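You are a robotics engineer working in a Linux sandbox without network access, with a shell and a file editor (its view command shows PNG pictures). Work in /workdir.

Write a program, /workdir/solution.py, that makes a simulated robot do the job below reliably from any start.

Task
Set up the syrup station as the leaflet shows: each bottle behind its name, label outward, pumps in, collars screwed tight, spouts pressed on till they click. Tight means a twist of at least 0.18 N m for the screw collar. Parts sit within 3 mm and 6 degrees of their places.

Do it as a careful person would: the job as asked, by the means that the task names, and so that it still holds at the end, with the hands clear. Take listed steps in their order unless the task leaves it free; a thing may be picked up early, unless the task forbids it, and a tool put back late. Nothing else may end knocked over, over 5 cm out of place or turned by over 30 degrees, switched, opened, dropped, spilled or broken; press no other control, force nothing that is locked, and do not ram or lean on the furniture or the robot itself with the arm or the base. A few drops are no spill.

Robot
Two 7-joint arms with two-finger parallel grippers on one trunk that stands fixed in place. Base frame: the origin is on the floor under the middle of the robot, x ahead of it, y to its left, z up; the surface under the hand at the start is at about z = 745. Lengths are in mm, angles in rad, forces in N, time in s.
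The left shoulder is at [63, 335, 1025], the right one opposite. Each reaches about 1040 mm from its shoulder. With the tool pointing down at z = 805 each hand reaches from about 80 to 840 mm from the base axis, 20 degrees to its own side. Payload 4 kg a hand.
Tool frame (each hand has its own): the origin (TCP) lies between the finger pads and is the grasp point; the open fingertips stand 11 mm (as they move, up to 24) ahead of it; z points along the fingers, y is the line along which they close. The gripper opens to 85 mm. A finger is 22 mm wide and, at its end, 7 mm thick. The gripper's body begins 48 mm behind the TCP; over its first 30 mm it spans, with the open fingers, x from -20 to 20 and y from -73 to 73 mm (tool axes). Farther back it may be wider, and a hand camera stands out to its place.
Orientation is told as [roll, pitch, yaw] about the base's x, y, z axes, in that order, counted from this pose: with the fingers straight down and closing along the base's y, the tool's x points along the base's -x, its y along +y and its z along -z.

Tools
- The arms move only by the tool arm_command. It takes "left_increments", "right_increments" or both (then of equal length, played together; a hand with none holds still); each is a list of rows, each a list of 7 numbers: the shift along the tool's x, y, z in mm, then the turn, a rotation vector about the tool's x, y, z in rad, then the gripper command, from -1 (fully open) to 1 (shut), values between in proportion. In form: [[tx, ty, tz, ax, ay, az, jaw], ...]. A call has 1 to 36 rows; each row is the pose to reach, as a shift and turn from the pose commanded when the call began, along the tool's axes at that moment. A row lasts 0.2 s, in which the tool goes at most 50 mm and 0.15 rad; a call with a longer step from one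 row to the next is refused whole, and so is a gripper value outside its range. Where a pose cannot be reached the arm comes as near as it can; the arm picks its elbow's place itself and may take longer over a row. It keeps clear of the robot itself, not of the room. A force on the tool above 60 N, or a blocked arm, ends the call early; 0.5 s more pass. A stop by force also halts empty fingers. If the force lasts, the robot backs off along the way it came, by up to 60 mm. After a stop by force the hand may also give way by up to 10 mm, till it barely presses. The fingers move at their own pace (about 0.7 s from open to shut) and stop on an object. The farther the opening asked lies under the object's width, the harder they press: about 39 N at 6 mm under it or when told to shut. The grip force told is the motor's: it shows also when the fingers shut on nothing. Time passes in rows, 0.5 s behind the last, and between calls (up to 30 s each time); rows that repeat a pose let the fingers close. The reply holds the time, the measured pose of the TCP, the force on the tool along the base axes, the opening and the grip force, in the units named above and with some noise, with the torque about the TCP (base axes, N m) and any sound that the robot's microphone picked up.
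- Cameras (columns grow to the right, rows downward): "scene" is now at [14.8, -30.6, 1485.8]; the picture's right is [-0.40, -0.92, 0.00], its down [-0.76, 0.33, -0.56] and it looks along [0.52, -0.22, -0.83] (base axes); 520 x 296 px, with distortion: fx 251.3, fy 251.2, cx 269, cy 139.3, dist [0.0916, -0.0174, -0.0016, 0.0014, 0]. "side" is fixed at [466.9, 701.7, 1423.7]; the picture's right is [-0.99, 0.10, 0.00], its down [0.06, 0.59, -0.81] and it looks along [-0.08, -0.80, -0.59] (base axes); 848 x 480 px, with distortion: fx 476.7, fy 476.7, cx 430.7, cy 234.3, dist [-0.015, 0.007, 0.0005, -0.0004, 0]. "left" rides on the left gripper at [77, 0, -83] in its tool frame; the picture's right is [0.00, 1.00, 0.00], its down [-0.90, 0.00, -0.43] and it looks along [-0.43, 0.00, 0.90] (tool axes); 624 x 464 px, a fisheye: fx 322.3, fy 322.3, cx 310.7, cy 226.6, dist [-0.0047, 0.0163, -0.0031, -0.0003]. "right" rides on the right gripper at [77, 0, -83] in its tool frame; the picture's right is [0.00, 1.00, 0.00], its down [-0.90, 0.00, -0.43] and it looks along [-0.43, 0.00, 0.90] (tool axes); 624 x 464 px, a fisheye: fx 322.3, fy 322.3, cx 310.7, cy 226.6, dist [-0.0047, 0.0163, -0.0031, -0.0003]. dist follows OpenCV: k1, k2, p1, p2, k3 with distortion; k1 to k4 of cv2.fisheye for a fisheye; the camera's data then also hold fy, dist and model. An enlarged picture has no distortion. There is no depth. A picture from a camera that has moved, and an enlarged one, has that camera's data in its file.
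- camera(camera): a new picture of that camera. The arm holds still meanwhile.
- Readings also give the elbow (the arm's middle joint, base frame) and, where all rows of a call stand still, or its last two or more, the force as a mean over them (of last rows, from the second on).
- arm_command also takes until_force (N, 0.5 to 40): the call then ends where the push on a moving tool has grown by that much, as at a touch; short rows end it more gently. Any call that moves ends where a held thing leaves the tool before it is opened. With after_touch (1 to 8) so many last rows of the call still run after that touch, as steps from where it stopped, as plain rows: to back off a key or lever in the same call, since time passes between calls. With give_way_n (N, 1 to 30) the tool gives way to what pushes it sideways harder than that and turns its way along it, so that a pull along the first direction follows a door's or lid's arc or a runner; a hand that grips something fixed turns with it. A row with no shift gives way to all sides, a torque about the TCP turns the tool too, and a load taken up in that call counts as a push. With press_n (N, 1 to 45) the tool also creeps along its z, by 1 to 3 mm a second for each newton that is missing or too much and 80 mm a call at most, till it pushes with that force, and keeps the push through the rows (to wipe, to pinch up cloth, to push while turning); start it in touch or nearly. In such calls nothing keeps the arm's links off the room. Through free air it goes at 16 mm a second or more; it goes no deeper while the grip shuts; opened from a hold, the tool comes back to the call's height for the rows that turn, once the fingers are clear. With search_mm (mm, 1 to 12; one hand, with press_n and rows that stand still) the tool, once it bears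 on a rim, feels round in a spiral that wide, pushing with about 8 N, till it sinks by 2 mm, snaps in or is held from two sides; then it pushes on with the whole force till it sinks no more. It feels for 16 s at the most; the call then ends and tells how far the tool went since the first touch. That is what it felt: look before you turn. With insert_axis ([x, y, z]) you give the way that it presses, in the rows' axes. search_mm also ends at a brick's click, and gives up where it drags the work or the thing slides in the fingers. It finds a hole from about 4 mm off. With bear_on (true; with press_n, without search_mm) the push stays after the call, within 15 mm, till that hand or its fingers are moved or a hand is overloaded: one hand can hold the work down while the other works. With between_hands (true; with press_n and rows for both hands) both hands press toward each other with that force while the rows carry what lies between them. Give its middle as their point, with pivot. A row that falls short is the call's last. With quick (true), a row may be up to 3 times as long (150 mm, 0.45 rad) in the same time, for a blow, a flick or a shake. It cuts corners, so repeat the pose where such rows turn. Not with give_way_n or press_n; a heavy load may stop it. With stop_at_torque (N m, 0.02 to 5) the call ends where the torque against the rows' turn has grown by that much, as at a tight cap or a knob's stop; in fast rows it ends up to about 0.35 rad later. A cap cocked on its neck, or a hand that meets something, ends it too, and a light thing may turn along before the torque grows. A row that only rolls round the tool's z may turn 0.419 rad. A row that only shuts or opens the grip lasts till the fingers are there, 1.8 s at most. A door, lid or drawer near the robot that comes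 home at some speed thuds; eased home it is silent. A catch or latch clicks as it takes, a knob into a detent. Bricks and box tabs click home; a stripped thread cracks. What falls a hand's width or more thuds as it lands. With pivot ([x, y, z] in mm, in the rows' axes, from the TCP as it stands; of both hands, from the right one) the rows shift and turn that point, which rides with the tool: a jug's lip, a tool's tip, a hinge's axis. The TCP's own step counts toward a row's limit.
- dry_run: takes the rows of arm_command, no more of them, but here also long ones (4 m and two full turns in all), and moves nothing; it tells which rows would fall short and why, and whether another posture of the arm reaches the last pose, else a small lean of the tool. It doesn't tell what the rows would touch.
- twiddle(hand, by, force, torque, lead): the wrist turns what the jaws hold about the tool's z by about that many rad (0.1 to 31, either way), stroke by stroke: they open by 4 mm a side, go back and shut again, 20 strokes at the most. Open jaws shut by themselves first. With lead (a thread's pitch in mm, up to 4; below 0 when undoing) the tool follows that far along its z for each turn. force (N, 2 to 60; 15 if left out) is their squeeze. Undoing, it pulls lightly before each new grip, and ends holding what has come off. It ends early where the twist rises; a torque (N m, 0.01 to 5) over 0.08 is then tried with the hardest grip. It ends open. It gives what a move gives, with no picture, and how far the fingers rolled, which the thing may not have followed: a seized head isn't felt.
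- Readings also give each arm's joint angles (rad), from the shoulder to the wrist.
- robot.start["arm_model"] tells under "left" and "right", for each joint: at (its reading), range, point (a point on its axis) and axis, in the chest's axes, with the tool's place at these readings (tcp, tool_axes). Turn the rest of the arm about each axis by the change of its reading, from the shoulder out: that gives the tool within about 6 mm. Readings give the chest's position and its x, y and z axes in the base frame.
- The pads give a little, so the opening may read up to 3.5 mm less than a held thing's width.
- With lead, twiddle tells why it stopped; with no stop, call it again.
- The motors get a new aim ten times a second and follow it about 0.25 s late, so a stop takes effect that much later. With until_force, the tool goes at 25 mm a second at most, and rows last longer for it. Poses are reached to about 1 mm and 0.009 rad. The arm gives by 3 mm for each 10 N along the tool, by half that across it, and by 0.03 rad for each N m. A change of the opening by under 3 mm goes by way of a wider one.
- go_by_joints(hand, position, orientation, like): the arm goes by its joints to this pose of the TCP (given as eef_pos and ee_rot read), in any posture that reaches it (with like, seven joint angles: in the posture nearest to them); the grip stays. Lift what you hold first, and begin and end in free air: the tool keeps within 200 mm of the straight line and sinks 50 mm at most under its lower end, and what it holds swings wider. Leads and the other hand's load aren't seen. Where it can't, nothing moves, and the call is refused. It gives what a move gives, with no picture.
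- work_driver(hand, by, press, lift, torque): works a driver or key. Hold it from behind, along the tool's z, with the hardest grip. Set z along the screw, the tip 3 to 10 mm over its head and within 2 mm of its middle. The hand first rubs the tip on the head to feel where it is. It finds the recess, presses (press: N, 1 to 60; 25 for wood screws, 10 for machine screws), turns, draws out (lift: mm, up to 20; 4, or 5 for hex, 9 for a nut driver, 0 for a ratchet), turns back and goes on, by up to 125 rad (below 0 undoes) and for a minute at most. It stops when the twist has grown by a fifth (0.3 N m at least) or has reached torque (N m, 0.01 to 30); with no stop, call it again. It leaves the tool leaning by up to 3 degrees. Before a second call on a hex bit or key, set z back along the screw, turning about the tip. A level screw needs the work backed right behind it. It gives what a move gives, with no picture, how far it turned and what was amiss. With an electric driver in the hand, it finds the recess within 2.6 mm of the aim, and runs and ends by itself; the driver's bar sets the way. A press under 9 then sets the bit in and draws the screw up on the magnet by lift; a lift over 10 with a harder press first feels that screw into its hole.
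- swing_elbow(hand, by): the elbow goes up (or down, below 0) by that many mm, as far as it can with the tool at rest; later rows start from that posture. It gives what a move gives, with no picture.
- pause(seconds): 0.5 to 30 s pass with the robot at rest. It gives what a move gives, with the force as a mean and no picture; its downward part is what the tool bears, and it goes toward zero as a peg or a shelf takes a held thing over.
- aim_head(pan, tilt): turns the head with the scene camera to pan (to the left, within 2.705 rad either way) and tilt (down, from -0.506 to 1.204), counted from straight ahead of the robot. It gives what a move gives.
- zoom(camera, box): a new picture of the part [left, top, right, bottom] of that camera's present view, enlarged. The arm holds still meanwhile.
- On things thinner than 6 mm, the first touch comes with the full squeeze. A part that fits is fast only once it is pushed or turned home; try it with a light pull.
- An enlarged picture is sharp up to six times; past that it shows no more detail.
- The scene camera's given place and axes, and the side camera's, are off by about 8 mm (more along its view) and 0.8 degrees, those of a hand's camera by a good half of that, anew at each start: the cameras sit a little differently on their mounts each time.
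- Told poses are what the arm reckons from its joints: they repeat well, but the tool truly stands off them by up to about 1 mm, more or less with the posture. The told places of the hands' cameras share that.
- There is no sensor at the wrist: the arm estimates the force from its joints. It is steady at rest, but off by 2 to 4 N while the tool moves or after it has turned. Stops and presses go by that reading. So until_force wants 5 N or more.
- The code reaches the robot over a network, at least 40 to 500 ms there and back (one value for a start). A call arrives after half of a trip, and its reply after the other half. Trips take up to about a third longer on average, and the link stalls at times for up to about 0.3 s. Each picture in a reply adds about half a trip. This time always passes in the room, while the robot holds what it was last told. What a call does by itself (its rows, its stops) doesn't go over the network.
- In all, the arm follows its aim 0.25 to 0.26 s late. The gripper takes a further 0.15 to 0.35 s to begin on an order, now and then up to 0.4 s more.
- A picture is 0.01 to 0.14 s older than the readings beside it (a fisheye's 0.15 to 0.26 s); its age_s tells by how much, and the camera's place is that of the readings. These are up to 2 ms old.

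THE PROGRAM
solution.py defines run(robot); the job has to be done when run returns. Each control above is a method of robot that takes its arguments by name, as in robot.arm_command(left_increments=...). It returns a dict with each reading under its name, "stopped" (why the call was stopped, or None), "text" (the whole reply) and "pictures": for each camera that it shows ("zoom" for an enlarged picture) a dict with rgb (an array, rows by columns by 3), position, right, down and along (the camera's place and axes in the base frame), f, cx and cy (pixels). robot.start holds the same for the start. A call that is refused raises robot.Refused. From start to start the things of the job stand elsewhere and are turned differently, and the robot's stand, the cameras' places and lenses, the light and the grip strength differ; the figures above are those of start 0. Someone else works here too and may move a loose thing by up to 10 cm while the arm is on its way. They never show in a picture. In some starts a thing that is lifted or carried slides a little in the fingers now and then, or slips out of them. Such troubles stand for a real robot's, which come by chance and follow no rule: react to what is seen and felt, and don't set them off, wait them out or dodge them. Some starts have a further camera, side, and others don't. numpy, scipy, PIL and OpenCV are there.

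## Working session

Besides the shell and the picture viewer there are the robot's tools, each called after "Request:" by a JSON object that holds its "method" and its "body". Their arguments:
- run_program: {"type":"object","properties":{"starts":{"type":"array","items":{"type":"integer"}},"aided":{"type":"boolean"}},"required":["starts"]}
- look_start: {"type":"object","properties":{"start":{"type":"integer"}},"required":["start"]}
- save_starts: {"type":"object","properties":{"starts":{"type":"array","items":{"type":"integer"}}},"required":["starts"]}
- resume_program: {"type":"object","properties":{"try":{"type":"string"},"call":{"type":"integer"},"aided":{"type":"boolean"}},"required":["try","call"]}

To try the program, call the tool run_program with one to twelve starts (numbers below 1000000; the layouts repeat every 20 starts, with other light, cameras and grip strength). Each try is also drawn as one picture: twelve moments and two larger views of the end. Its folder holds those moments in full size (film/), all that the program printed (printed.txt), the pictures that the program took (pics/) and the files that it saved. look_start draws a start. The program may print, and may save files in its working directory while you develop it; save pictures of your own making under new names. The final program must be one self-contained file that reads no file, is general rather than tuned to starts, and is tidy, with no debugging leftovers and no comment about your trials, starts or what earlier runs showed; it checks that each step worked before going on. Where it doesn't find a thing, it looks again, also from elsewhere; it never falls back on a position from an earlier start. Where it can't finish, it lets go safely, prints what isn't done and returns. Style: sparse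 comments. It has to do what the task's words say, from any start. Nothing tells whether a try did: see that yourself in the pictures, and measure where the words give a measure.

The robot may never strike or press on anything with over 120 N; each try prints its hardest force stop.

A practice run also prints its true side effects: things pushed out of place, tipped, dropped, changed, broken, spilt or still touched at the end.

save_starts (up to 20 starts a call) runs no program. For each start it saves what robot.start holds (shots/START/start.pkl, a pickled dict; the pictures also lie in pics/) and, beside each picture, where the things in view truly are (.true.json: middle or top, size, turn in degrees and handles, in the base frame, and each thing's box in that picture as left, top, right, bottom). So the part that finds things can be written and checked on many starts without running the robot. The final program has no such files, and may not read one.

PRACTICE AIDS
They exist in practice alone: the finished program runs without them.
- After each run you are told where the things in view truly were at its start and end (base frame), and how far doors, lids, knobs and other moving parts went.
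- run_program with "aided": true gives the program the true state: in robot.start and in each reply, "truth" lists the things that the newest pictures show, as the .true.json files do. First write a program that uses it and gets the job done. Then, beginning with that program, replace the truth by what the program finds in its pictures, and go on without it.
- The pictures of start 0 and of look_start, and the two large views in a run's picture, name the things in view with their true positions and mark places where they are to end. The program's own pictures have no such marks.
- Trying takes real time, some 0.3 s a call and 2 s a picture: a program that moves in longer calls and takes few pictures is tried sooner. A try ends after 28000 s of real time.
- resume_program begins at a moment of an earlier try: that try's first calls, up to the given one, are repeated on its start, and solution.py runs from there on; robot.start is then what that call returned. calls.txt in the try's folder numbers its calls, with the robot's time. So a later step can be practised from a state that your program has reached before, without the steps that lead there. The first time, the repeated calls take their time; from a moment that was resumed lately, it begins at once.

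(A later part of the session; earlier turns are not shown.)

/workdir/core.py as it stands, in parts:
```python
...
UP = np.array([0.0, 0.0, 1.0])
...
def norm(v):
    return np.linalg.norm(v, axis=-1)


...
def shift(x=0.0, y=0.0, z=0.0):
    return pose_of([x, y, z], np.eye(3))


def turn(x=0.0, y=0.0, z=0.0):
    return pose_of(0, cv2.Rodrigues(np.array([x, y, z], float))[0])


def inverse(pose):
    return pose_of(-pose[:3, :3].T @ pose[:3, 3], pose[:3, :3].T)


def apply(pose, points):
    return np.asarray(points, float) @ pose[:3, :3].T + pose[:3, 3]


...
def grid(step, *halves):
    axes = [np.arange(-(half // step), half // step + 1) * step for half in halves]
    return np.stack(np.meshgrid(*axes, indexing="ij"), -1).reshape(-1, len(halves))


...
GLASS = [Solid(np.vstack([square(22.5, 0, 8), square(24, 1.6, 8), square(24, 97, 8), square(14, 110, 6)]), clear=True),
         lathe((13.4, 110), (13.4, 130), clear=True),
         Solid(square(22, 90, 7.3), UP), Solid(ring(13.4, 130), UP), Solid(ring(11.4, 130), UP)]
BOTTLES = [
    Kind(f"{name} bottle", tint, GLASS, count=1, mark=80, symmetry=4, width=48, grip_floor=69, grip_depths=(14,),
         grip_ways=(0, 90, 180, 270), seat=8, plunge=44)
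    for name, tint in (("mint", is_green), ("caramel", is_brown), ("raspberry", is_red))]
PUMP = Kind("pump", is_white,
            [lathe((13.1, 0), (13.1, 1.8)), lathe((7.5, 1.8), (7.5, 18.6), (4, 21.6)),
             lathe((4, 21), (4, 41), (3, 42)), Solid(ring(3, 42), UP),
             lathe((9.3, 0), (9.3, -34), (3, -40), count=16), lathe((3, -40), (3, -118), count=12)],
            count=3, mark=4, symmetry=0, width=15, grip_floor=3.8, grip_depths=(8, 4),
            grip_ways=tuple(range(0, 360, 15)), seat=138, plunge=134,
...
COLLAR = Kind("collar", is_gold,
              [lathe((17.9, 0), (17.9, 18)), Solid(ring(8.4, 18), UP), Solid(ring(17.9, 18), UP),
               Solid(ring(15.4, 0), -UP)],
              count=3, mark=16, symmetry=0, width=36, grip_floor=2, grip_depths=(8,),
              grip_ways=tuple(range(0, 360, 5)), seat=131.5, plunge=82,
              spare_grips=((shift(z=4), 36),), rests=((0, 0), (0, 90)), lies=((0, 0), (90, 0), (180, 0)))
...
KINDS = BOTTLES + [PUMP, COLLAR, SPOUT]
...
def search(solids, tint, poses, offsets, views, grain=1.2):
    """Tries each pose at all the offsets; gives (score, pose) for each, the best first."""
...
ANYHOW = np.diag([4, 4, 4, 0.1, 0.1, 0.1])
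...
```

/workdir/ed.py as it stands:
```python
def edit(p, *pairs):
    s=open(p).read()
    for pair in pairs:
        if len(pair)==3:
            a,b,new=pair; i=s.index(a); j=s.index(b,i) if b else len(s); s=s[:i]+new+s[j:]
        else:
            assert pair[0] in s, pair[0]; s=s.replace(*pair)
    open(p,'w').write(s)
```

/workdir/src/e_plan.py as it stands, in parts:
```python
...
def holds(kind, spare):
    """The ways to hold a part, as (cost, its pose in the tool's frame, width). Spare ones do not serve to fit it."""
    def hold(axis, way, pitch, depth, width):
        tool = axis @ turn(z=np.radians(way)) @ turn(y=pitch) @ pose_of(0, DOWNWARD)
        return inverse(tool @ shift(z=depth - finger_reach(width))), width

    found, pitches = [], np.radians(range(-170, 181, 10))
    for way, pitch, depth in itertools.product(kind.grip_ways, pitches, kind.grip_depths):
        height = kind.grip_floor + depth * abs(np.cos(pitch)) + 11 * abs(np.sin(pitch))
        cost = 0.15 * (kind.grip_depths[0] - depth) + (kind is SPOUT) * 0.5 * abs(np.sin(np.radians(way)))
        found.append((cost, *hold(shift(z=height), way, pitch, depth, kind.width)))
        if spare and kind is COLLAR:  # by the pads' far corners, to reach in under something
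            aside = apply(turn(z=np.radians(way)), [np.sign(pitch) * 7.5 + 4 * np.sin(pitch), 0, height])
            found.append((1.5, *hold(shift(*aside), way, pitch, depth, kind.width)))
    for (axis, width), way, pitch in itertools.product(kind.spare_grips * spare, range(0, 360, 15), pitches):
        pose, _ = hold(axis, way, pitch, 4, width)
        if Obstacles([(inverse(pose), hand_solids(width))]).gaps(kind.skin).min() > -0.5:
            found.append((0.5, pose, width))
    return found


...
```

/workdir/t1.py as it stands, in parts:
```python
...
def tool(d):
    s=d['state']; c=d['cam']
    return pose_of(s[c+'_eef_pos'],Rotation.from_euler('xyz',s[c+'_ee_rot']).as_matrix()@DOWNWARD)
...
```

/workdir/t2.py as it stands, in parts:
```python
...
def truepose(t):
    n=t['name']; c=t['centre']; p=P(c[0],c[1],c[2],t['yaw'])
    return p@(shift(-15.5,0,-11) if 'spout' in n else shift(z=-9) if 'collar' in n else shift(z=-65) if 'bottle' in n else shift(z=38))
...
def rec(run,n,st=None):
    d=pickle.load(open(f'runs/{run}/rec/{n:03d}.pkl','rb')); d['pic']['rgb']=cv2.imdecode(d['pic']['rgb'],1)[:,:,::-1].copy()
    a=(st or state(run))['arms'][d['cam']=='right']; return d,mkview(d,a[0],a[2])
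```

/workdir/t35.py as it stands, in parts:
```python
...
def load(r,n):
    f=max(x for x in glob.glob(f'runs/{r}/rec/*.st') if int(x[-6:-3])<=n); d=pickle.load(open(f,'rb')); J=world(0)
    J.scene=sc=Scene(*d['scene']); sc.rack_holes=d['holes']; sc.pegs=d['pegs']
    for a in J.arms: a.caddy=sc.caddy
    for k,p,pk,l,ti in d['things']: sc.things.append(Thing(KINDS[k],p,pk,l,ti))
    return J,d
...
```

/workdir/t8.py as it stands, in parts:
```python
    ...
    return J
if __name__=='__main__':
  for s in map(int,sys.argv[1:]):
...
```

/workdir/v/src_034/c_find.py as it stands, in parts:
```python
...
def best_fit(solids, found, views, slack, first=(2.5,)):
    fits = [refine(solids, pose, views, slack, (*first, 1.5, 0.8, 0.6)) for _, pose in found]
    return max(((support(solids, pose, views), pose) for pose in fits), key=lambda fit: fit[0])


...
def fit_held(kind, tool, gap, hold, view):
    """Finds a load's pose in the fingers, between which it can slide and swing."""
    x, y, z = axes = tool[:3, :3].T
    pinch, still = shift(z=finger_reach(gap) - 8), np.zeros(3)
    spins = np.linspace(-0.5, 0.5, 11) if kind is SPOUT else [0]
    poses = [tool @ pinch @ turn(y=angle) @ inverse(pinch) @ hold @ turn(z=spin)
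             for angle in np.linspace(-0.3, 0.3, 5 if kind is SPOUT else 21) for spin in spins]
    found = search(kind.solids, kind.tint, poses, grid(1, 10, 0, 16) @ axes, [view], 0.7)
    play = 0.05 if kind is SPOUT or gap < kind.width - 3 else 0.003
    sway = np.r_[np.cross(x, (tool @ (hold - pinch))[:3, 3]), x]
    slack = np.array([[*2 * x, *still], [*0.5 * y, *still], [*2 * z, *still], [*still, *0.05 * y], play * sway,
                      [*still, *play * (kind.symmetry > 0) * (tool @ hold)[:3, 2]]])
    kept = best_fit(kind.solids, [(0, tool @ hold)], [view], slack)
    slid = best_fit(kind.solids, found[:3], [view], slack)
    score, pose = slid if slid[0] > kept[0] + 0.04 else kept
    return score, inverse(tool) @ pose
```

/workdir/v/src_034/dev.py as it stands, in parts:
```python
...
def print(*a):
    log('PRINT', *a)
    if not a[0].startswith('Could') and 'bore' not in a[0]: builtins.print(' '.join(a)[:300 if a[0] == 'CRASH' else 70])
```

View /workdir/v/m.png

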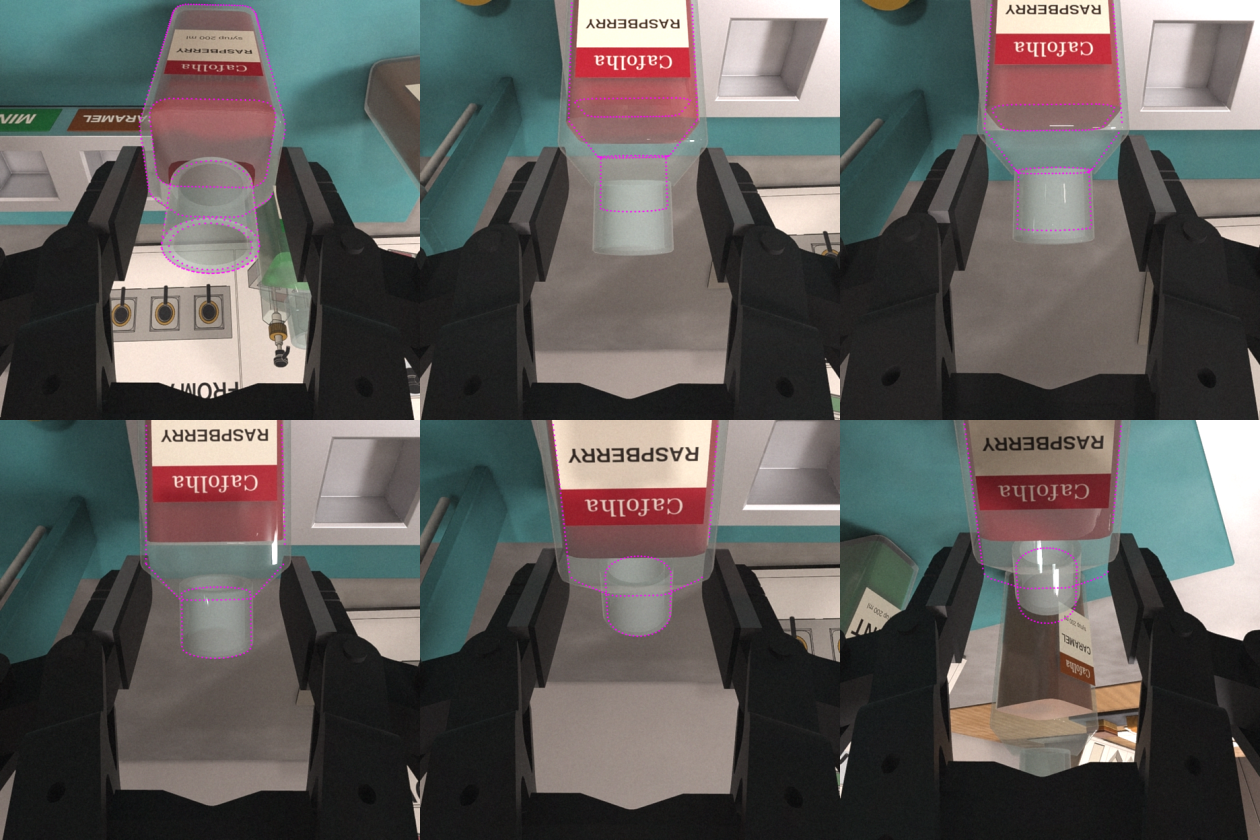

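```bash
cd /workdir && cp v/src_034/e_plan.py src/e_plan.py && python - <<'E'
from ed import edit
edit('src/e_plan.py',
('''    for (axis, width), way, pitch in itertools.product(kind.spare_grips''',
'''    if spare and kind is COLLAR:  # by the pads' far corners, to reach in under something
        for way, side, pitch in itertools.product(kind.grip_ways, (-1, 1), np.radians(range(30, 56, 5))):
            tip = [side * (11 * np.cos(pitch) - 3), 0, kind.grip_floor + 11 * np.sin(pitch)]
            found.append((1.5, *hold(turn(z=np.radians(way)) @ shift(*tip), 0, side * pitch, 0, kind.width)))
    for (axis, width), way, pitch in itertools.product(kind.spare_grips'''))
edit('src/c_find.py',
('''    found = search(kind.solids, kind.tint, poses, grid(1, 10, 0, 16) @ axes, [view], 0.7)
''',''),
('    kept = best_fit(kind.solids, [(0, tool','    return score, inverse(tool)','''    score, pose = best_fit(kind.solids, [(0, tool @ hold)], [view], slack)
    for drop, margin in ((0, 0.04), (26, 0.12)):
        if not drop or score < 0.7:
            offsets = (grid(1, 10, 0, 16) - drop * axes[:, 2] * [1, 0, 1]) @ axes
            slid = best_fit(kind.solids, search(kind.solids, kind.tint, poses, offsets, [view], 0.7)[:3], [view], slack)
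            if slid[0] > score + margin:
                score, pose = slid
'''))
E
./mk; cat src/x_inj.py; cat > t42.py <<'E'
from t8 import *
import re,collections
rng=np.random.default_rng(int(sys.argv[1])); R=collections.defaultdict(list); t0=time.time(); items=[]
for r in sorted(glob.glob('runs/03[02]*')):
    for m in re.finditer(r'held#(\d+) (\w+) (\S+) \[(.*?)\]',open(r+'/log.txt').read()): items.append((r[5:],int(m[1]),m[2],float(m[3]),np.array(m[4].split(),float)))
rng.shuffle(items)
for r,n,k,s0,p in items:
    if time.time()-t0>240: break
    kind,=[K for K in KINDS if K.name[:4]==k]
    if kind not in BOTTLES and s0>.7: continue
    d,v=rec(r,n); T=tool(d); gap=d['state'][d['cam']+'_finger_gap']
    try: tp=min((truepose(t) for t in d['truth'] if (t['name']=='syrup pump' if kind is PUMP else k in t['name']) and t['tilt']<3),key=lambda q:norm(q[:3,3]-apply(T,p)))
    except ValueError: continue
    h=inverse(T)@tp
    if norm(h[:3,3]-p)>5: continue
    h[:3,3]=p
    for up in (0,)+((int(rng.integers(14,34)),) if kind in BOTTLES else ()):
        s,h2=fit_held(kind,T,gap,inverse(T)@shift(z=up)@T@h,v); e=norm((h2-h)[:3,3]); R['bott' if kind in BOTTLES else k,up>0].append(e)
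        if e>3: print(r,n,k,up,'%.2f %.2f'%(s0,s),(T@h2-T@h)[:3,3].round())
for k,v in R.items(): print(k,len(v),np.percentile(v,[50,90,100]).round(1))
E
(python t42.py 0 > o0.txt &); python t42.py 1 > o1.txt; sleep 4; cat o0.txt o1.txt
```

```text
1727 core.py
START = int(os.getcwd().split('start')[-1].split('_')[0]) if 'start' in os.getcwd() else 0
PLAN = {}
PLAN.update(eval(open('/workdir/inj.txt').read()) if os.path.exists('/workdir/inj.txt') else {})
TODO = list(PLAN.get(START, []))
RNG = np.random.default_rng(START)
_rl, _ins, _carry = Job.read_label, Job.insert, Job.carry
def _rl2(self, b):
    _rl(self, b)
    for name, a in (('label90', PI / 2), ('label180', PI)):
        if name in TODO and b.pocket is None:
            TODO.remove(name); b.pose = b.pose @ turn(z=a); log('INJECT', name); break
Job.read_label = _rl2
def _ins2(self, seat, pocket):
    if 'yaw' in TODO and self.load.kind is SPOUT:
        TODO.remove('yaw'); seat = seat @ turn(z=0.21); log('INJECT yaw')
    return _ins(self, seat, pocket)
Job.insert = _ins2
def _carry2(self, goal):
    name, arm = self.load.kind.name, self.arm
    if name in TODO and TAP.tag == 'install' and tilt_of(self.load.pose) < 0.2:
        TODO.remove(name)
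        legs = self.way(arm, arm.aim, goal, self.load, self.hold, self.held_gap)
        poses = [p for leg in legs for p in leg]; k = max(2, int(RNG.uniform(0.3, 0.9) * len(poses)))
        arm.move(poses[:k], stride=24); log('INJECT drop', name, apply(inverse(self.scene.caddy), (arm.pose @ self.hold)[:3, 3]))
        arm.grip(self.held_gap + 6); arm.grip(0)
        raise Setback('injected slip')
    return _carry(self, goal)
Job.carry = _carry2
032_start147 78 rasp 28 0.85 0.43 [-3.  1. 26.]
032_start152 104 mint 18 0.78 0.49 [-2.  0. 15.]
032_start148 128 cara 24 0.77 0.49 [-1. -0. 22.]
032_start148 71 rasp 33 0.82 0.47 [-0. -1. 30.]
030_start141 182 pump 0 0.70 0.72 [-0. -2.  3.]
030_start132 68 rasp 23 0.81 0.52 [-1. -0. 23.]
030_start138 67 rasp 19 0.81 0.63 [3. 1. 0.]
030_start137 93 mint 0 0.79 0.61 [ 3. -0. -0.]
030_start137 93 mint 23 0.79 0.51 [-0. -0. 22.]
032_start155 71 rasp 29 0.77 0.51 [-0. -0. 12.]
032_start151 98 mint 28 0.79 0.52 [-0. -1. 27.]
030_start138 98 mint 25 0.73 0.54 [-1. -2. 25.]
032_start153 98 mint 0 0.78 0.59 [-1.  3.  0.]
032_start153 98 mint 21 0.78 0.52 [-1. -3. 18.]
032_start146 126 cara 30 0.67 0.50 [-0. -0. 27.]
032_start151 122 cara 30 0.78 0.52 [-0. -1. 29.]
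030_start137 124 cara 0 0.59 0.60 [-1.  1. -4.]
030_start137 124 cara 23 0.59 0.64 [-0.  1. 23.]
030_start143 93 mint 31 0.79 0.45 [-1. -1. 28.]
032_start155 99 mint 31 0.78 0.44 [-1. -1. 29.]
030_start140 76 rasp 26 0.56 0.51 [ 0.  0. 26.]
032_start151 100 mint 22 0.77 0.55 [-0. -1. 21.]
032_start152 67 rasp 29 0.85 0.72 [ 7.  4. 48.]
032_start155 101 mint 0 0.74 0.57 [ 1.  3. -0.]
032_start155 101 mint 21 0.74 0.48 [-2. -4. 19.]
030_start144 81 rasp 0 0.78 0.62 [-1.  3.  0.]
030_start144 81 rasp 33 0.78 0.53 [-1. -4. 18.]
030_start141 90 rasp 27 0.83 0.54 [-0. -0. 28.]
032_start154 101 mint 21 0.78 0.60 [0. 3. 0.]
030_start137 91 mint 33 0.85 0.79 [-8. -0. 49.]
032_start154 103 mint 23 0.80 0.55 [-1. -3. 20.]
032_start148 101 mint 25 0.76 0.44 [-0. -0. 22.]
032_start154 154 cara 23 0.84 0.57 [ 0.  0. 23.]
032_start147 80 rasp 31 0.68 0.49 [-4. -0. 27.]
032_start153 94 mint 30 0.82 0.55 [-0. -0. 30.]
032_start155 103 mint 0 0.73 0.55 [-1.  3. -0.]
032_start155 103 mint 24 0.73 0.42 [-1. -1. 24.]
032_start156 98 mint 31 0.77 0.48 [ 0.  0. 31.]
032_start156 64 rasp 33 0.81 0.44 [-0. -1. 33.]
030_start145 68 rasp 31 0.83 0.45 [-0. -1. 31.]
030_start141 84 rasp 33 0.83 0.56 [-0. -0. 31.]
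030_start141 142 cara 22 0.76 0.58 [-1. -1.  6.]
032_start146 73 rasp 19 0.78 0.48 [-0.  3. 17.]
032_start147 134 cara 0 0.72 0.55 [-1.  3. -0.]
032_start147 134 cara 25 0.72 0.50 [-0. -0. 11.]
030_start145 101 mint 33 0.68 0.41 [ 1.  2. 34.]
030_start144 128 cara 33 0.77 0.57 [-1. -1. 32.]
030_start145 134 cara 29 0.78 0.39 [-3.  2. 27.]
032_start156 96 mint 24 0.79 0.50 [-0.  0. 23.]
032_start152 102 mint 21 0.79 0.60 [ 6.  1. 18.]
030_start138 64 rasp 22 0.81 0.70 [-6. -1. 18.]
032_start150 103 mint 21 0.75 0.60 [1. 3. 0.]
030_start138 62 rasp 27 0.80 0.70 [-7. -2. 50.]
030_start138 100 mint 19 0.74 0.56 [-1. -3. 18.]
032_start149 68 rasp 33 0.80 0.63 [ 0. -0. 35.]
032_start151 120 cara 22 0.80 0.55 [ 2. -3. 21.]
032_start147 76 rasp 21 0.86 0.45 [ 3. -0. 17.]
030_start141 118 mint 33 0.72 0.50 [ 4. -2. 31.]
032_start149 129 cara 23 0.77 0.51 [ 0. -0. 22.]
032_start149 72 rasp 30 0.79 0.61 [ 0. -0. 31.]
032_start157 124 cara 33 0.79 0.51 [ 0. -0. 31.]
032_start157 91 mint 32 0.83 0.65 [ 1. -0. 33.]
032_start146 124 cara 24 0.72 0.49 [-0. -0. 11.]
030_start142 74 rasp 19 0.78 0.57 [-0. -2. 15.]
030_start139 67 rasp 27 0.83 0.52 [ 0.  1. 26.]
032_start146 96 mint 0 0.72 0.54 [-1.  3.  0.]
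032_start146 96 mint 30 0.72 0.52 [ 0.  7. 20.]
032_start153 96 mint 0 0.79 0.59 [-1.  3.  0.]
032_start153 96 mint 18 0.79 0.60 [-1.  3.  0.]
032_start152 69 rasp 0 0.83 0.59 [3. 0. 0.]
032_start152 69 rasp 22 0.83 0.56 [-0. -0. 22.]
032_start152 100 mint 25 0.61 0.68 [ 0.  1. 25.]
030_start140 142 cara 29 0.79 0.59 [-1.  0. 29.]
032_start147 74 rasp 29 0.84 0.53 [ 0. -0. 29.]
032_start157 93 mint 33 0.81 0.67 [ 8. -0. 49.]
030_start139 69 rasp 20 0.82 0.61 [ 2. -3.  0.]
030_start137 69 rasp 24 0.84 0.50 [-0. -2.  6.]
030_start144 102 mint 28 0.79 0.54 [-2. -2. 25.]
030_start143 124 cara 23 0.77 0.43 [-0. -0. 21.]
030_start144 130 cara 0 0.77 0.55 [-1.  3.  0.]
030_start144 130 cara 23 0.77 0.50 [-1. -1. 23.]
032_start146 71 rasp 24 0.84 0.49 [-0.  1. 20.]
032_start153 70 rasp 16 0.86 0.65 [-1. -0. 13.]
030_start145 132 cara 28 0.77 0.60 [-3.  1.  1.]
030_start144 83 rasp 15 0.76 0.60 [-1.  3.  0.]
030_start143 73 rasp 28 0.80 0.54 [-0.  0. 27.]
030_start137 95 mint 0 0.59 0.79 [-3.  0.  0.]
030_start137 95 mint 21 0.59 0.63 [ 9.  2. 42.]
030_start143 75 rasp 31 0.80 0.54 [ 3. -1. 29.]
030_start138 127 cara 30 0.78 0.46 [-1. -1. 33.]
032_start157 71 rasp 31 0.79 0.48 [-0. -0. 30.]
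030_start138 96 mint 17 0.76 0.55 [2. 2. 2.]
032_start149 127 cara 24 0.76 0.54 [ 0. -1. 23.]
032_start147 104 mint 33 0.54 0.59 [ 1. -0. 32.]
032_start147 130 cara 30 0.78 0.54 [ 0.  0. 28.]
030_start140 114 mint 19 0.75 0.61 [-5. -0. 18.]
032_start151 73 rasp 23 0.82 0.53 [ 0. -0. 21.]
032_start157 89 mint 23 0.85 0.52 [ 0. -0. 21.]
032_start148 77 rasp 31 0.79 0.49 [-1. -1. 29.]
032_start150 73 rasp 30 0.79 0.51 [ 0. -1. 29.]
030_start138 131 cara 27 0.73 0.50 [-1. -1. 12.]
032_start156 66 rasp 23 0.80 0.48 [-0. -1. 20.]
032_start147 100 mint 29 0.79 0.56 [ 1.  8. 23.]
030_start143 126 cara 19 0.77 0.57 [-0.  3.  0.]
030_start144 132 cara 0 0.76 0.59 [-1.  3.  0.]
030_start144 132 cara 33 0.76 0.53 [-1. -1. 32.]
032_start156 121 cara 22 0.74 0.52 [-1. -4. 20.]
030_start143 122 cara 22 0.76 0.45 [-0.  1.  6.]
032_start147 108 mint 31 0.71 0.45 [ 0.  2. 32.]
030_start142 100 mint 30 0.75 0.45 [-0. -1. 28.]
032_start156 70 rasp 31 0.83 0.51 [ 0. -1. 14.]
030_start144 104 mint 28 0.76 0.51 [ 0. -3. 27.]
030_start145 99 mint 32 0.81 0.49 [ 5.  5. 21.]
032_start154 105 mint 21 0.81 0.54 [-0. -3. 18.]
030_start145 103 mint 23 0.76 0.54 [1. 2. 5.]
032_start152 97 mint 0 0.62 0.64 [-0. -1. -3.]
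032_start152 97 mint 17 0.62 0.64 [-2. -1. 19.]
030_start145 128 cara 28 0.81 0.41 [ 0. -2. 26.]
030_start142 130 cara 32 0.76 0.45 [-0. -1. 31.]
030_start141 146 cara 31 0.75 0.58 [ 3.  2. 25.]
032_start156 100 mint 25 0.79 0.52 [ 0.  0. 11.]
032_start149 125 cara 27 0.81 0.56 [ 0. -0. 28.]
032_start156 119 cara 25 0.82 0.49 [ 0.  0. 26.]
030_start132 101 mint 28 0.76 0.67 [ 8.  0. 51.]
032_start150 105 mint 31 0.69 0.50 [ 0.  1. 30.]
030_start139 94 mint 30 0.75 0.46 [-1. -2. 25.]
030_start139 73 rasp 30 0.79 0.65 [-7.  0. 37.]
030_start144 79 rasp 30 0.79 0.55 [ 0.  0. 29.]
032_start153 124 cara 24 0.59 0.67 [ 0.  1. 25.]
030_start132 123 cara 33 0.72 0.50 [-1. -5. 22.]
030_start132 96 mint 32 0.81 0.70 [-7. -3. 51.]
030_start145 70 rasp 28 0.84 0.60 [ 0. -0. 11.]
032_start152 122 cara 32 0.78 0.55 [-0. -1. 31.]
030_start137 126 cara 0 0.79 0.60 [-3. -1. -0.]
030_start137 126 cara 20 0.79 0.54 [ 2. -1. 15.]
030_start140 112 mint 32 0.80 0.53 [ 0. -0. 30.]
030_start138 69 rasp 28 0.79 0.73 [ 7. -1. 50.]
030_start145 72 rasp 30 0.73 0.56 [ 1.  2. 11.]
030_start144 106 mint 28 0.75 0.55 [ 0.  5. 15.]
032_start149 96 mint 33 0.76 0.53 [ 0. -0. 36.]
032_start148 103 mint 26 0.67 0.53 [-1. -2. 21.]
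030_start144 186 pump 0 0.69 0.74 [ 0. -3.  3.]
032_start148 130 cara 32 0.78 0.49 [ 0. -3. 14.]
030_start138 129 cara 0 0.75 0.54 [-1.  3.  0.]
030_start138 129 cara 19 0.75 0.54 [-1. -3. 18.]
032_start154 74 rasp 24 0.80 0.50 [ 1.  1. 21.]
030_start139 92 mint 28 0.78 0.48 [ 1. -3. 24.]
032_start151 77 rasp 29 0.60 0.53 [-5.  1. 23.]
032_start156 68 rasp 29 0.80 0.48 [-0. -1. 28.]
030_start132 66 rasp 27 0.80 0.64 [13.  8. 40.]
030_start139 71 rasp 31 0.61 0.55 [-4. -1. 21.]
030_start140 74 rasp 33 0.80 0.48 [ 0. -0. 31.]
030_start142 102 mint 16 0.75 0.58 [-0.  3.  0.]
030_start142 126 cara 30 0.76 0.45 [ 0. -2. 29.]
032_start151 124 cara 24 0.79 0.50 [-0. -1. 25.]
032_start152 65 rasp 30 0.83 0.72 [ 7.  4. 48.]
030_start139 124 cara 0 0.77 0.66 [ 3.  1. -0.]
030_start139 124 cara 21 0.77 0.54 [-2.  0. 14.]
032_start147 132 cara 0 0.73 0.53 [-1.  3. -0.]
032_start147 132 cara 29 0.73 0.53 [-0. -1. 12.]
032_start146 66 rasp 23 0.82 0.61 [-0.  1.  7.]
032_start157 122 cara 28 0.58 0.50 [-4. -0. 26.]
030_start141 88 rasp 28 0.80 0.50 [-0. -1. 28.]
030_start139 121 cara 14 0.84 0.62 [ 1.  0. 13.]
032_start155 67 rasp 25 0.78 0.47 [-0. -2. 25.]
032_start153 76 rasp 33 0.83 0.75 [ 8.  0. 49.]
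032_start156 123 cara 24 0.76 0.55 [ 1. -0. 11.]
030_start132 70 rasp 22 0.79 0.50 [-0.  0. 21.]
032_start146 94 mint 0 0.72 0.56 [-1.  3.  0.]
032_start146 94 mint 22 0.72 0.49 [-1. -3. 18.]
032_start152 71 rasp 33 0.83 0.72 [ 0. -0. 34.]
032_start149 98 mint 28 0.78 0.56 [ 0. -0. 30.]
032_start157 69 rasp 22 0.80 0.62 [1. 3. 0.]
032_start150 101 mint 28 0.76 0.49 [-1. -1. 28.]
032_start153 122 cara 17 0.58 0.54 [ 3. -0. 19.]
032_start148 99 mint 29 0.82 0.64 [ 1. -3. -0.]
030_start143 142 pump 0 0.70 0.75 [-0. -2.  3.]
032_start150 75 rasp 30 0.76 0.51 [-0. -1. 13.]
032_start153 120 cara 19 0.64 0.56 [-3.  0. 19.]
032_start151 75 rasp 23 0.81 0.53 [ 1. -0. 21.]
032_start155 124 cara 25 0.75 0.51 [-0. -0. 11.]
032_start150 71 rasp 31 0.81 0.50 [-0. -1. 29.]
032_start155 73 rasp 26 0.78 0.46 [-0. -0. 27.]
032_start148 73 rasp 24 0.80 0.55 [-0.  1.  8.]
030_start140 116 mint 0 0.76 0.59 [-3.  1.  0.]
030_start140 116 mint 17 0.76 0.51 [ 2. -1. 16.]
030_start132 119 cara 23 0.75 0.46 [-0.  1.  8.]
032_start148 132 cara 27 0.78 0.43 [-0. -1. 27.]
('pump', False) 77 [0.2 2.6 3.8]
('bott', False) 220 [0.1 2.6 4.6]
('bott', True) 220 [19.8 31.8 51.2]
('spou', False) 2 [0.1 0.1 0.1]
032_start154 103 mint 33 0.80 0.55 [-0. -1. 31.]
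030_start137 73 rasp 22 0.82 0.62 [-1.  3.  0.]
030_start143 95 mint 25 0.77 0.45 [ 0. -0. 12.]
032_start156 98 mint 30 0.77 0.47 [ 0. -0. 31.]
032_start155 67 rasp 30 0.78 0.48 [-1. -1. 29.]
032_start146 73 rasp 23 0.78 0.40 [-3.  0.  8.]
032_start154 101 mint 28 0.78 0.58 [-1. -1. 28.]
032_start146 96 mint 0 0.72 0.54 [-1.  3.  0.]
032_start146 96 mint 15 0.72 0.54 [-1.  3.  0.]
032_start152 104 mint 24 0.78 0.69 [ 7. -0. 50.]
032_start157 89 mint 29 0.85 0.73 [-8.  0. 49.]
032_start151 124 cara 23 0.79 0.51 [ 0. -0. 22.]
032_start155 126 cara 33 0.74 0.42 [-1. -1. 33.]
030_start137 124 cara 0 0.59 0.60 [-1.  1. -4.]
030_start137 124 cara 23 0.59 0.64 [-0.  1. 23.]
030_start144 102 mint 31 0.79 0.52 [-3. -3. 28.]
030_start139 69 rasp 18 0.82 0.51 [-0.  1. 14.]
032_start149 66 rasp 25 0.82 0.59 [ 0. -1. 25.]
032_start155 99 mint 26 0.78 0.56 [ 2.  3. -1.]
030_start132 96 mint 21 0.81 0.51 [ 0.  0. 21.]
032_start156 64 rasp 30 0.81 0.46 [-0. -1. 29.]
032_start157 71 rasp 27 0.79 0.48 [-0. -0. 27.]
032_start153 74 rasp 24 0.85 0.56 [ 6.  1. 18.]
030_start137 122 cara 32 0.81 0.58 [-0. -0. 30.]
030_start140 72 rasp 29 0.78 0.51 [ 0. -0. 29.]
030_start139 73 rasp 30 0.79 0.65 [-7.  0. 37.]
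032_start156 70 rasp 31 0.83 0.51 [ 0. -1. 14.]
030_start141 116 mint 33 0.79 0.54 [-0. -0. 32.]
030_start144 81 rasp 0 0.78 0.62 [-1.  3.  0.]
030_start144 81 rasp 21 0.78 0.51 [-1. -3. 18.]
032_start147 134 cara 0 0.72 0.55 [-1.  3. -0.]
032_start157 91 mint 19 0.83 0.64 [3. 1. 0.]
032_start149 96 mint 19 0.76 0.59 [-2.  3.  0.]
030_start144 130 cara 0 0.77 0.55 [-1.  3.  0.]
030_start144 130 cara 22 0.77 0.51 [-0. -1. 22.]
032_start151 120 cara 30 0.80 0.57 [ 1. -1. 29.]
032_start155 101 mint 0 0.74 0.57 [ 1.  3. -0.]
032_start155 101 mint 14 0.74 0.54 [-1.  3.  0.]
030_start140 70 rasp 33 0.78 0.47 [ 0. -0. 30.]
032_start151 122 cara 30 0.78 0.52 [-0. -1. 29.]
032_start153 98 mint 0 0.78 0.59 [-1.  3.  0.]
032_start153 98 mint 31 0.78 0.48 [-1. -1. 29.]
032_start151 73 rasp 28 0.82 0.59 [ 0. -0. 28.]
032_start147 74 rasp 24 0.84 0.54 [ 0. -0. 22.]
032_start150 103 mint 30 0.75 0.50 [-0. -1. 29.]
030_start132 123 cara 26 0.72 0.41 [-1. -1. 25.]
032_start151 77 rasp 31 0.60 0.53 [-5.  1. 23.]
030_start144 83 rasp 30 0.76 0.49 [-1. -2. 28.]
032_start148 132 cara 31 0.78 0.46 [-0. -1. 29.]
030_start141 182 pump 0 0.70 0.72 [-0. -2.  3.]
030_start145 130 cara 32 0.76 0.36 [ 1.  0. 28.]
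032_start152 100 mint 17 0.61 0.56 [ 3.  1. 19.]
032_start151 98 mint 25 0.79 0.51 [-1. -2. 23.]
032_start153 70 rasp 31 0.86 0.65 [ 1.  0. 32.]
032_start146 68 rasp 29 0.83 0.53 [-0. -0. 29.]
030_start139 126 cara 31 0.60 0.67 [ 4. -1. 49.]
030_start139 71 rasp 18 0.61 0.53 [ 0.  0. 17.]
032_start148 101 mint 30 0.76 0.47 [-0. -3. 14.]
032_start147 102 mint 19 0.74 0.54 [-1.  3.  2.]
032_start155 73 rasp 33 0.78 0.48 [-0.  0. 32.]
030_start145 72 rasp 25 0.73 0.57 [ 1.  2. 11.]
032_start156 100 mint 21 0.79 0.49 [ 1. -3. 18.]
030_start143 73 rasp 21 0.80 0.49 [-1.  0. 21.]
030_start138 96 mint 19 0.76 0.54 [-3. -0. 17.]
032_start152 126 cara 28 0.77 0.50 [ 0. -0. 29.]
030_start138 67 rasp 28 0.81 0.69 [ 7. -1. 50.]
032_start156 96 mint 23 0.79 0.53 [0. 1. 8.]
030_start145 70 rasp 30 0.84 0.47 [-0. -1. 30.]
030_start138 98 mint 21 0.73 0.57 [-1.  3.  1.]
032_start146 126 cara 24 0.67 0.52 [-1. -3. 19.]
032_start152 69 rasp 0 0.83 0.59 [3. 0. 0.]
032_start152 69 rasp 16 0.83 0.62 [-2. -0. 14.]
030_start138 69 rasp 26 0.79 0.62 [ 6. -1. 18.]
032_start152 124 cara 22 0.77 0.54 [-0. -1. 21.]
032_start152 102 mint 28 0.79 0.73 [ 7.  0. 49.]
030_start140 116 mint 0 0.76 0.59 [-3.  1.  0.]
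030_start140 116 mint 21 0.76 0.60 [-5. -0. 19.]
030_start141 86 rasp 31 0.81 0.53 [-0. -0. 29.]
032_start152 122 cara 29 0.78 0.54 [-0. -1. 29.]
032_start151 100 mint 30 0.77 0.53 [-1. -1. 14.]
030_start139 121 cara 28 0.84 0.70 [-7. -3. 49.]
032_start146 66 rasp 32 0.82 0.51 [-0. -0. 30.]
030_start140 114 mint 31 0.75 0.61 [-5. -0. 19.]
032_start157 65 rasp 32 0.81 0.48 [-0. -1. 30.]
032_start152 71 rasp 28 0.83 0.73 [ 1. -0. 31.]
032_start147 76 rasp 29 0.86 0.52 [ 1. -0. 28.]
030_start138 131 cara 22 0.73 0.45 [-2.  0. 10.]
030_start144 132 cara 0 0.76 0.59 [-1.  3.  0.]
030_start144 132 cara 21 0.76 0.52 [-1. -1. 20.]
030_start142 102 mint 27 0.75 0.43 [-0. -1. 27.]
030_start137 91 mint 32 0.85 0.77 [-8.  0. 49.]
030_start138 64 rasp 32 0.81 0.70 [-7. -2. 50.]
030_start132 99 mint 22 0.76 0.50 [-0.  0. 21.]
032_start154 105 mint 30 0.81 0.54 [-0. -1. 28.]
030_start142 74 rasp 27 0.78 0.49 [-0. -1. 29.]
032_start148 103 mint 26 0.67 0.53 [-1. -2. 21.]
032_start154 156 cara 32 0.65 0.62 [ 0.  0. 23.]
030_start139 124 cara 0 0.77 0.66 [ 3.  1. -0.]
030_start139 124 cara 29 0.77 0.71 [ 7.  1. 49.]
030_start143 71 rasp 27 0.82 0.61 [-1.  0. 26.]
032_start150 101 mint 28 0.76 0.49 [-1. -1. 28.]
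032_start153 124 cara 32 0.59 0.59 [-1.  0. 28.]
030_start132 64 rasp 31 0.81 0.72 [ 6.  5. 50.]
032_start153 122 cara 23 0.58 0.68 [ 0.  1. 24.]
030_start142 72 rasp 32 0.80 0.47 [-1. -1. 30.]
030_start138 129 cara 0 0.75 0.54 [-1.  3.  0.]
030_start138 129 cara 31 0.75 0.47 [-1. -1. 32.]
030_start132 121 cara 25 0.74 0.46 [ 0. -0. 10.]
032_start156 123 cara 22 0.76 0.52 [-1. -4. 20.]
032_start151 102 mint 32 0.80 0.50 [ 0. -3. 29.]
030_start140 142 cara 33 0.79 0.53 [-1.  0. 33.]
030_start145 66 rasp 31 0.82 0.50 [-0. -1. 30.]
030_start143 126 cara 33 0.77 0.53 [-1. -1. 33.]
032_start157 120 cara 25 0.82 0.52 [-0. -0. 22.]
030_start139 67 rasp 32 0.83 0.55 [ 3. -7. 14.]
032_start153 96 mint 0 0.79 0.59 [-1.  3.  0.]
032_start153 96 mint 29 0.79 0.54 [-0. -1. 13.]
032_start152 97 mint 0 0.62 0.64 [-0. -1. -3.]
032_start152 97 mint 28 0.62 0.69 [ 1. -1. 26.]
032_start147 108 mint 33 0.71 0.48 [ 0.  1. 33.]
030_start145 99 mint 14 0.81 0.51 [-1. -1. 13.]
030_start141 90 rasp 33 0.83 0.52 [-0. -0. 32.]
032_start155 71 rasp 17 0.77 0.60 [1. 3. 0.]
032_start146 71 rasp 18 0.84 0.52 [-1.  3. 17.]
032_start146 92 mint 31 0.77 0.52 [-0. -1. 28.]
032_start152 67 rasp 33 0.85 0.70 [ 0.  1. 33.]
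030_start142 130 cara 27 0.76 0.47 [-0. -1. 13.]
030_start141 144 cara 31 0.73 0.66 [ 3.  2. 26.]
030_start144 106 mint 29 0.75 0.54 [ 0.  5. 15.]
032_start150 105 mint 24 0.69 0.53 [ 1.  1. 10.]
032_start148 128 cara 28 0.77 0.49 [-1. -0. 28.]
032_start153 76 rasp 25 0.83 0.63 [ 4.  2. 25.]
030_start142 128 cara 31 0.77 0.45 [-0. -1. 30.]
032_start146 94 mint 0 0.72 0.56 [-1.  3.  0.]
032_start146 94 mint 14 0.72 0.57 [-1.  3.  0.]
032_start154 76 rasp 24 0.78 0.58 [ 1.  1. 21.]
032_start157 93 mint 17 0.81 0.61 [ 3.  1. -0.]
032_start147 78 rasp 33 0.85 0.52 [-3.  1. 26.]
032_start149 70 rasp 31 0.82 0.61 [-0. -0. 32.]
030_start140 76 rasp 23 0.56 0.60 [2. 0. 4.]
032_start148 130 cara 31 0.78 0.44 [-0. -1. 29.]
032_start155 122 cara 31 0.76 0.44 [-0. -1. 30.]
030_start137 95 mint 0 0.59 0.79 [-3.  0.  0.]
030_start137 95 mint 23 0.59 0.63 [ 0. -1. 24.]
030_start138 127 cara 30 0.78 0.46 [-1. -1. 33.]
030_start143 93 mint 27 0.79 0.46 [-0. -0. 12.]
032_start155 103 mint 0 0.73 0.55 [-1.  3. -0.]
032_start155 103 mint 29 0.73 0.48 [-1. -1. 28.]
030_start142 68 rasp 31 0.80 0.55 [-0. -0. 13.]
032_start149 127 cara 24 0.76 0.54 [ 0. -1. 23.]
032_start148 75 rasp 28 0.83 0.54 [ 0.  0. 11.]
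030_start145 103 mint 27 0.76 0.52 [ 0. -0. 12.]
030_start141 146 cara 29 0.75 0.64 [ 3.  2. 26.]
032_start147 132 cara 0 0.73 0.53 [-1.  3. -0.]
032_start147 132 cara 28 0.73 0.52 [-0. -1. 12.]
030_start137 126 cara 0 0.79 0.60 [-3. -1. -0.]
030_start137 126 cara 33 0.79 0.59 [-3.  1. 26.]
032_start150 69 rasp 29 0.79 0.50 [-0. -1. 27.]
030_start144 186 pump 0 0.69 0.74 [ 0. -3.  3.]
030_start143 142 pump 0 0.70 0.75 [-0. -2.  3.]
030_start141 120 mint 24 0.75 0.50 [ 1. -0. 22.]
032_start150 127 cara 27 0.76 0.51 [ 0.  0. 11.]
030_start143 75 rasp 30 0.80 0.54 [ 4. -2. 28.]
030_start144 104 mint 27 0.76 0.53 [-2. -2. 24.]
032_start150 123 cara 30 0.76 0.50 [-0. -1. 29.]
030_start140 146 cara 22 0.75 0.57 [-1.  3.  1.]
030_start141 118 mint 20 0.72 0.50 [ 1. -0. 20.]
032_start146 124 cara 24 0.72 0.49 [-0. -0. 11.]
032_start151 75 rasp 20 0.81 0.46 [ 0. -0. 17.]
030_start145 101 mint 30 0.68 0.50 [-2. -1. 14.]
032_start149 125 cara 22 0.81 0.54 [ 0. -1. 22.]
032_start157 124 cara 22 0.79 0.53 [ 3. -1. 17.]
030_start142 100 mint 16 0.75 0.58 [-0.  3. -0.]
032_start147 104 mint 33 0.54 0.59 [ 1. -0. 32.]
030_start144 79 rasp 25 0.79 0.51 [ 1.  1. 24.]
030_start137 93 mint 0 0.79 0.61 [ 3. -0. -0.]
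030_start137 93 mint 26 0.79 0.70 [ 7.  0. 50.]
030_start143 69 rasp 25 0.82 0.60 [-0.  0. 25.]
030_start140 112 mint 26 0.80 0.54 [ 0. -0. 26.]
032_start153 120 cara 15 0.64 0.61 [-4.  2. 13.]
032_start148 99 mint 28 0.82 0.49 [ 0.  1. 28.]
030_start142 98 mint 26 0.81 0.53 [-0. -0. 12.]
('bott', False) 220 [0.1 2.6 4.6]
('bott', True) 220 [18.9 32.2 50.7]
('pump', False) 77 [0.2 2.6 3.8]
('spou', False) 2 [0.1 0.1 0.1]
```

```bash
cd /workdir && cat > t43.py <<'E'
from t8 import *
import re,collections,core
def cases():
    out=[]
    for r in sorted(glob.glob('runs/03[02]*')):
        for m in re.finditer(r'held#(\d+) (mint|cara|rasp) (\S+) \[(.*?)\]',open(r+'/log.txt').read()):
            n,k,s0,p=int(m[1]),m[2],float(m[3]),np.array(m[4].split(),float)
            if n%3: continue
            kind,=[K for K in KINDS if K.name[:4]==k]; d,v=rec(r[5:],n); T=tool(d); gap=d['state'][d['cam']+'_finger_gap']
            tp=[truepose(t) for t in d['truth'] if k in t['name'] and t['tilt']<3]
            if not tp: continue
            h=inverse(T)@tp[0]; h[:3,3]=p
            s,q=best_fit(GLASS,[(0,T@h@turn(*a)) for a in grid(.015,.015,.015,0)],[v],ANYHOW/3)
            if s>s0-.05: out.append((r[5:],n,KINDS.index(kind),inverse(T)@q,s))
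    return out
if __name__=='__main__':
    C=cases(); pickle.dump(C,open('heldcases.pkl','wb')); print(len(C))
    for r,n,k,h,s in C[:40:10]:
        d,v=rec(r,n); T=tool(d); kind=KINDS[k]
        print(r,n,'%.2f'%s,[round(search(GLASS,kind.tint,[shift(z=z)@T@h],grid(1,10,0,0)@T[:3,:3].T,[v],.7)[0][0],2) for z in range(-20,21,4)])
        print('     ',[round(search(GLASS,lambda l,r,b:0*l,[shift(z=z)@T@h],grid(1,10,0,0)@T[:3,:3].T,[v],.7)[0][0],2) for z in range(-20,21,4)])
E
python t43.py 2>&1 | sed 's/np.float64//g' | tail -12; sed -n '/^def fit_held/,/^    return/p' core.py
```

```text
69
030_start132 66 0.80 [(0.36), (0.37), (0.37), (0.43), (0.54), (0.78), (0.42), (0.46), (0.44), (0.46), (0.52)]
      [(0.33), (0.33), (0.32), (0.38), (0.46), (0.71), (0.42), (0.45), (0.46), (0.42), (0.45)]
030_start139 69 0.82 [(0.38), (0.53), (0.51), (0.51), (0.56), (0.7), (0.45), (0.55), (0.58), (0.59), (0.72)]
      [(0.26), (0.32), (0.34), (0.35), (0.45), (0.65), (0.41), (0.41), (0.43), (0.4), (0.43)]
030_start142 72 0.80 [(0.3), (0.49), (0.46), (0.49), (0.6), (0.85), (0.53), (0.51), (0.45), (0.42), (0.51)]
      [(0.26), (0.36), (0.37), (0.41), (0.5), (0.75), (0.48), (0.47), (0.53), (0.49), (0.4)]
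030_start145 72 0.80 [(0.43), (0.5), (0.43), (0.43), (0.54), (0.78), (0.53), (0.46), (0.44), (0.39), (0.47)]
      [(0.33), (0.39), (0.35), (0.38), (0.47), (0.7), (0.44), (0.4), (0.47), (0.47), (0.39)]
def fit_held(kind, tool, gap, hold, view):
    """Finds a load's pose in the fingers, between which it can slide and swing."""
    x, y, z = axes = tool[:3, :3].T
    pinch, still = shift(z=finger_reach(gap) - 8), np.zeros(3)
    spins = np.linspace(-0.5, 0.5, 11) if kind is SPOUT else [0]
    poses = [tool @ pinch @ turn(y=angle) @ inverse(pinch) @ hold @ turn(z=spin)
             for angle in np.linspace(-0.3, 0.3, 5 if kind is SPOUT else 21) for spin in spins]
    play = 0.05 if kind is SPOUT or gap < kind.width - 3 else 0.003
    sway = np.r_[np.cross(x, (tool @ (hold - pinch))[:3, 3]), x]
    slack = np.array([[*2 * x, *still], [*0.5 * y, *still], [*2 * z, *still], [*still, *0.05 * y], play * sway,
                      [*still, *play * (kind.symmetry > 0) * (tool @ hold)[:3, 2]]])
    score, pose = best_fit(kind.solids, [(0, tool @ hold)], [view], slack)
    for drop, margin in ((0, 0.04), (26, 0.12)):
        if not drop or score < 0.7:
            offsets = (grid(1, 10, 0, 16) - drop * axes[:, 2] * [1, 0, 1]) @ axes
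            slid = best_fit(kind.solids, search(kind.solids, kind.tint, poses, offsets, [view], 0.7)[:3], [view], slack)
            if slid[0] > score + margin:
                score, pose = slid
    return score, inverse(tool) @ pose
```

```bash
cd /workdir && python - <<'E'
from ed import edit
edit('src/c_find.py',
('    for drop, margin in ((0, 0.04)','    return score, inverse(tool)','''    for drop in (0, 12, 22, 32):
        if not drop or score < 0.7:
            lower = shift(*drop * (y[2] * y - UP)) @ poses
            found = search(kind.solids, kind.tint, lower, grid(1, 10, 0, 6 if drop else 16) @ axes, [view], 0.7)
            slid = best_fit(kind.solids, found[:3], [view], slack)
            if slid[0] > score + (0.08 if drop else 0.04):
                score, pose = slid
'''))
E
./mk; cat > t44.py <<'E'
from t8 import *
C=pickle.load(open('heldcases.pkl','rb')); rng=np.random.default_rng(int(sys.argv[1])); E={0:[],1:[]}; bad=[]; t0=time.time()
for r,n,k,h,s0 in C:
    d,v=rec(r,n); T=tool(d); gap=d['state'][d['cam']+'_finger_gap']
    for up in ((0,) if sys.argv[1]=='0' else ())+(int(rng.integers(8,34)),):
        s,h2=fit_held(KINDS[k],T,gap,inverse(T)@shift(z=up)@T@h,v); e=norm((h2-h)[:3,3]); E[up>0].append(e)
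        if e>3: bad.append('%s %d up%d %.2f %.2f %s'%(r,n,up,s0,s,(T@h2-T@h)[:3,3].round()))
print(len(bad),*bad[:10],sep='\n')
for k,v in E.items():
    if v: print(k,len(v),np.percentile(v,[50,90,100]).round(1),'%.0fs'%(time.time()-t0))
E
(python t44.py 0 > o0.txt &); python t44.py 1 > o1.txt; sleep 25; cat o0.txt o1.txt
```

```text
1728 core.py
13
030_start132 66 up30 0.80 0.71 [ 6.  5. 50.]
030_start138 96 up12 0.76 0.56 [-1. -0. 12.]
030_start139 126 up21 0.62 0.54 [ 3.  1. 19.]
030_start143 75 up8 0.80 0.57 [ 4.  0. -0.]
032_start147 78 up0 0.85 0.59 [-3.  0.  0.]
032_start148 99 up18 0.82 0.62 [ 1. -3. -0.]
032_start152 69 up0 0.83 0.59 [3. 0. 0.]
032_start152 69 up33 0.83 0.74 [ 8. -0. 48.]
032_start152 102 up0 0.78 0.66 [ 3. -0. -0.]
032_start152 102 up28 0.78 0.74 [ 8.  0. 49.]
0 69 [0.  0.2 3.4] 48s
1 69 [ 0.  13.2 50.6] 48s
7
030_start138 69 up32 0.80 0.72 [ 8. -1. 50.]
030_start138 96 up14 0.76 0.55 [-1. -0. 12.]
030_start143 75 up21 0.80 0.50 [0. 0. 7.]
032_start148 99 up8 0.82 0.54 [ 0. -0. 11.]
032_start152 69 up22 0.83 0.58 [-0.  0. 22.]
032_start152 102 up32 0.78 0.69 [ 1.  0. 32.]
032_start154 156 up18 0.64 0.76 [ 3. -1.  0.]
1 69 [ 0.   2.6 50.8] 32s
```

```bash
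cd /workdir && python - <<'E'
from ed import edit
edit('src/c_find.py',
('slid = best_fit(kind.solids, found[:3], [view], slack)','slid = best_fit(kind.solids, found[:3], [view], slack, () if kind in BOTTLES else (2.5,))'))
E
./mk; (python t44.py 0 > o0.txt &); python t44.py 1 > o1.txt; sleep 20; cat o0.txt o1.txt; python t38.py | cut -c1-30 | head -4
```

```text
1728 core.py
12
030_start132 66 up30 0.80 0.70 [ 6.  5. 50.]
030_start138 96 up12 0.76 0.56 [-1. -0. 12.]
030_start139 126 up0 0.62 0.77 [-3. -1.  0.]
030_start139 126 up21 0.62 0.77 [-3. -1.  0.]
030_start143 75 up8 0.80 0.51 [0. 0. 7.]
032_start148 99 up18 0.82 0.62 [ 1. -3. -0.]
032_start152 69 up0 0.83 0.59 [3. 0. 0.]
032_start152 69 up33 0.83 0.74 [ 8. -0. 48.]
032_start153 72 up33 0.83 0.71 [ 9.  1. 48.]
032_start153 120 up25 0.62 0.67 [-0.  0. 27.]
0 69 [0.  0.1 3.6] 44s
1 69 [ 0.   3.4 50.6] 44s
7
030_start138 69 up32 0.80 0.71 [ 7. -1. 50.]
030_start138 96 up14 0.76 0.55 [-1. -0. 12.]
030_start139 126 up15 0.62 0.78 [-3. -1.  0.]
030_start143 75 up21 0.80 0.58 [3. 1. 1.]
032_start148 99 up8 0.82 0.54 [ 0. -0. 11.]
032_start154 156 up18 0.64 0.76 [ 3. -1.  0.]
032_start157 93 up28 0.81 0.70 [ 8. -0. 49.]
1 69 [ 0.   2.7 50.6] 30s
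87 0.83 [ 20.   1. 115.] 0.0 |
89 0.83 [ 20.   1. 115.] -0.0 
91 0.84 [ 19.   1. 115.] -0.0 
94 0.83 [ 19.   1. 115.] -0.0 
```

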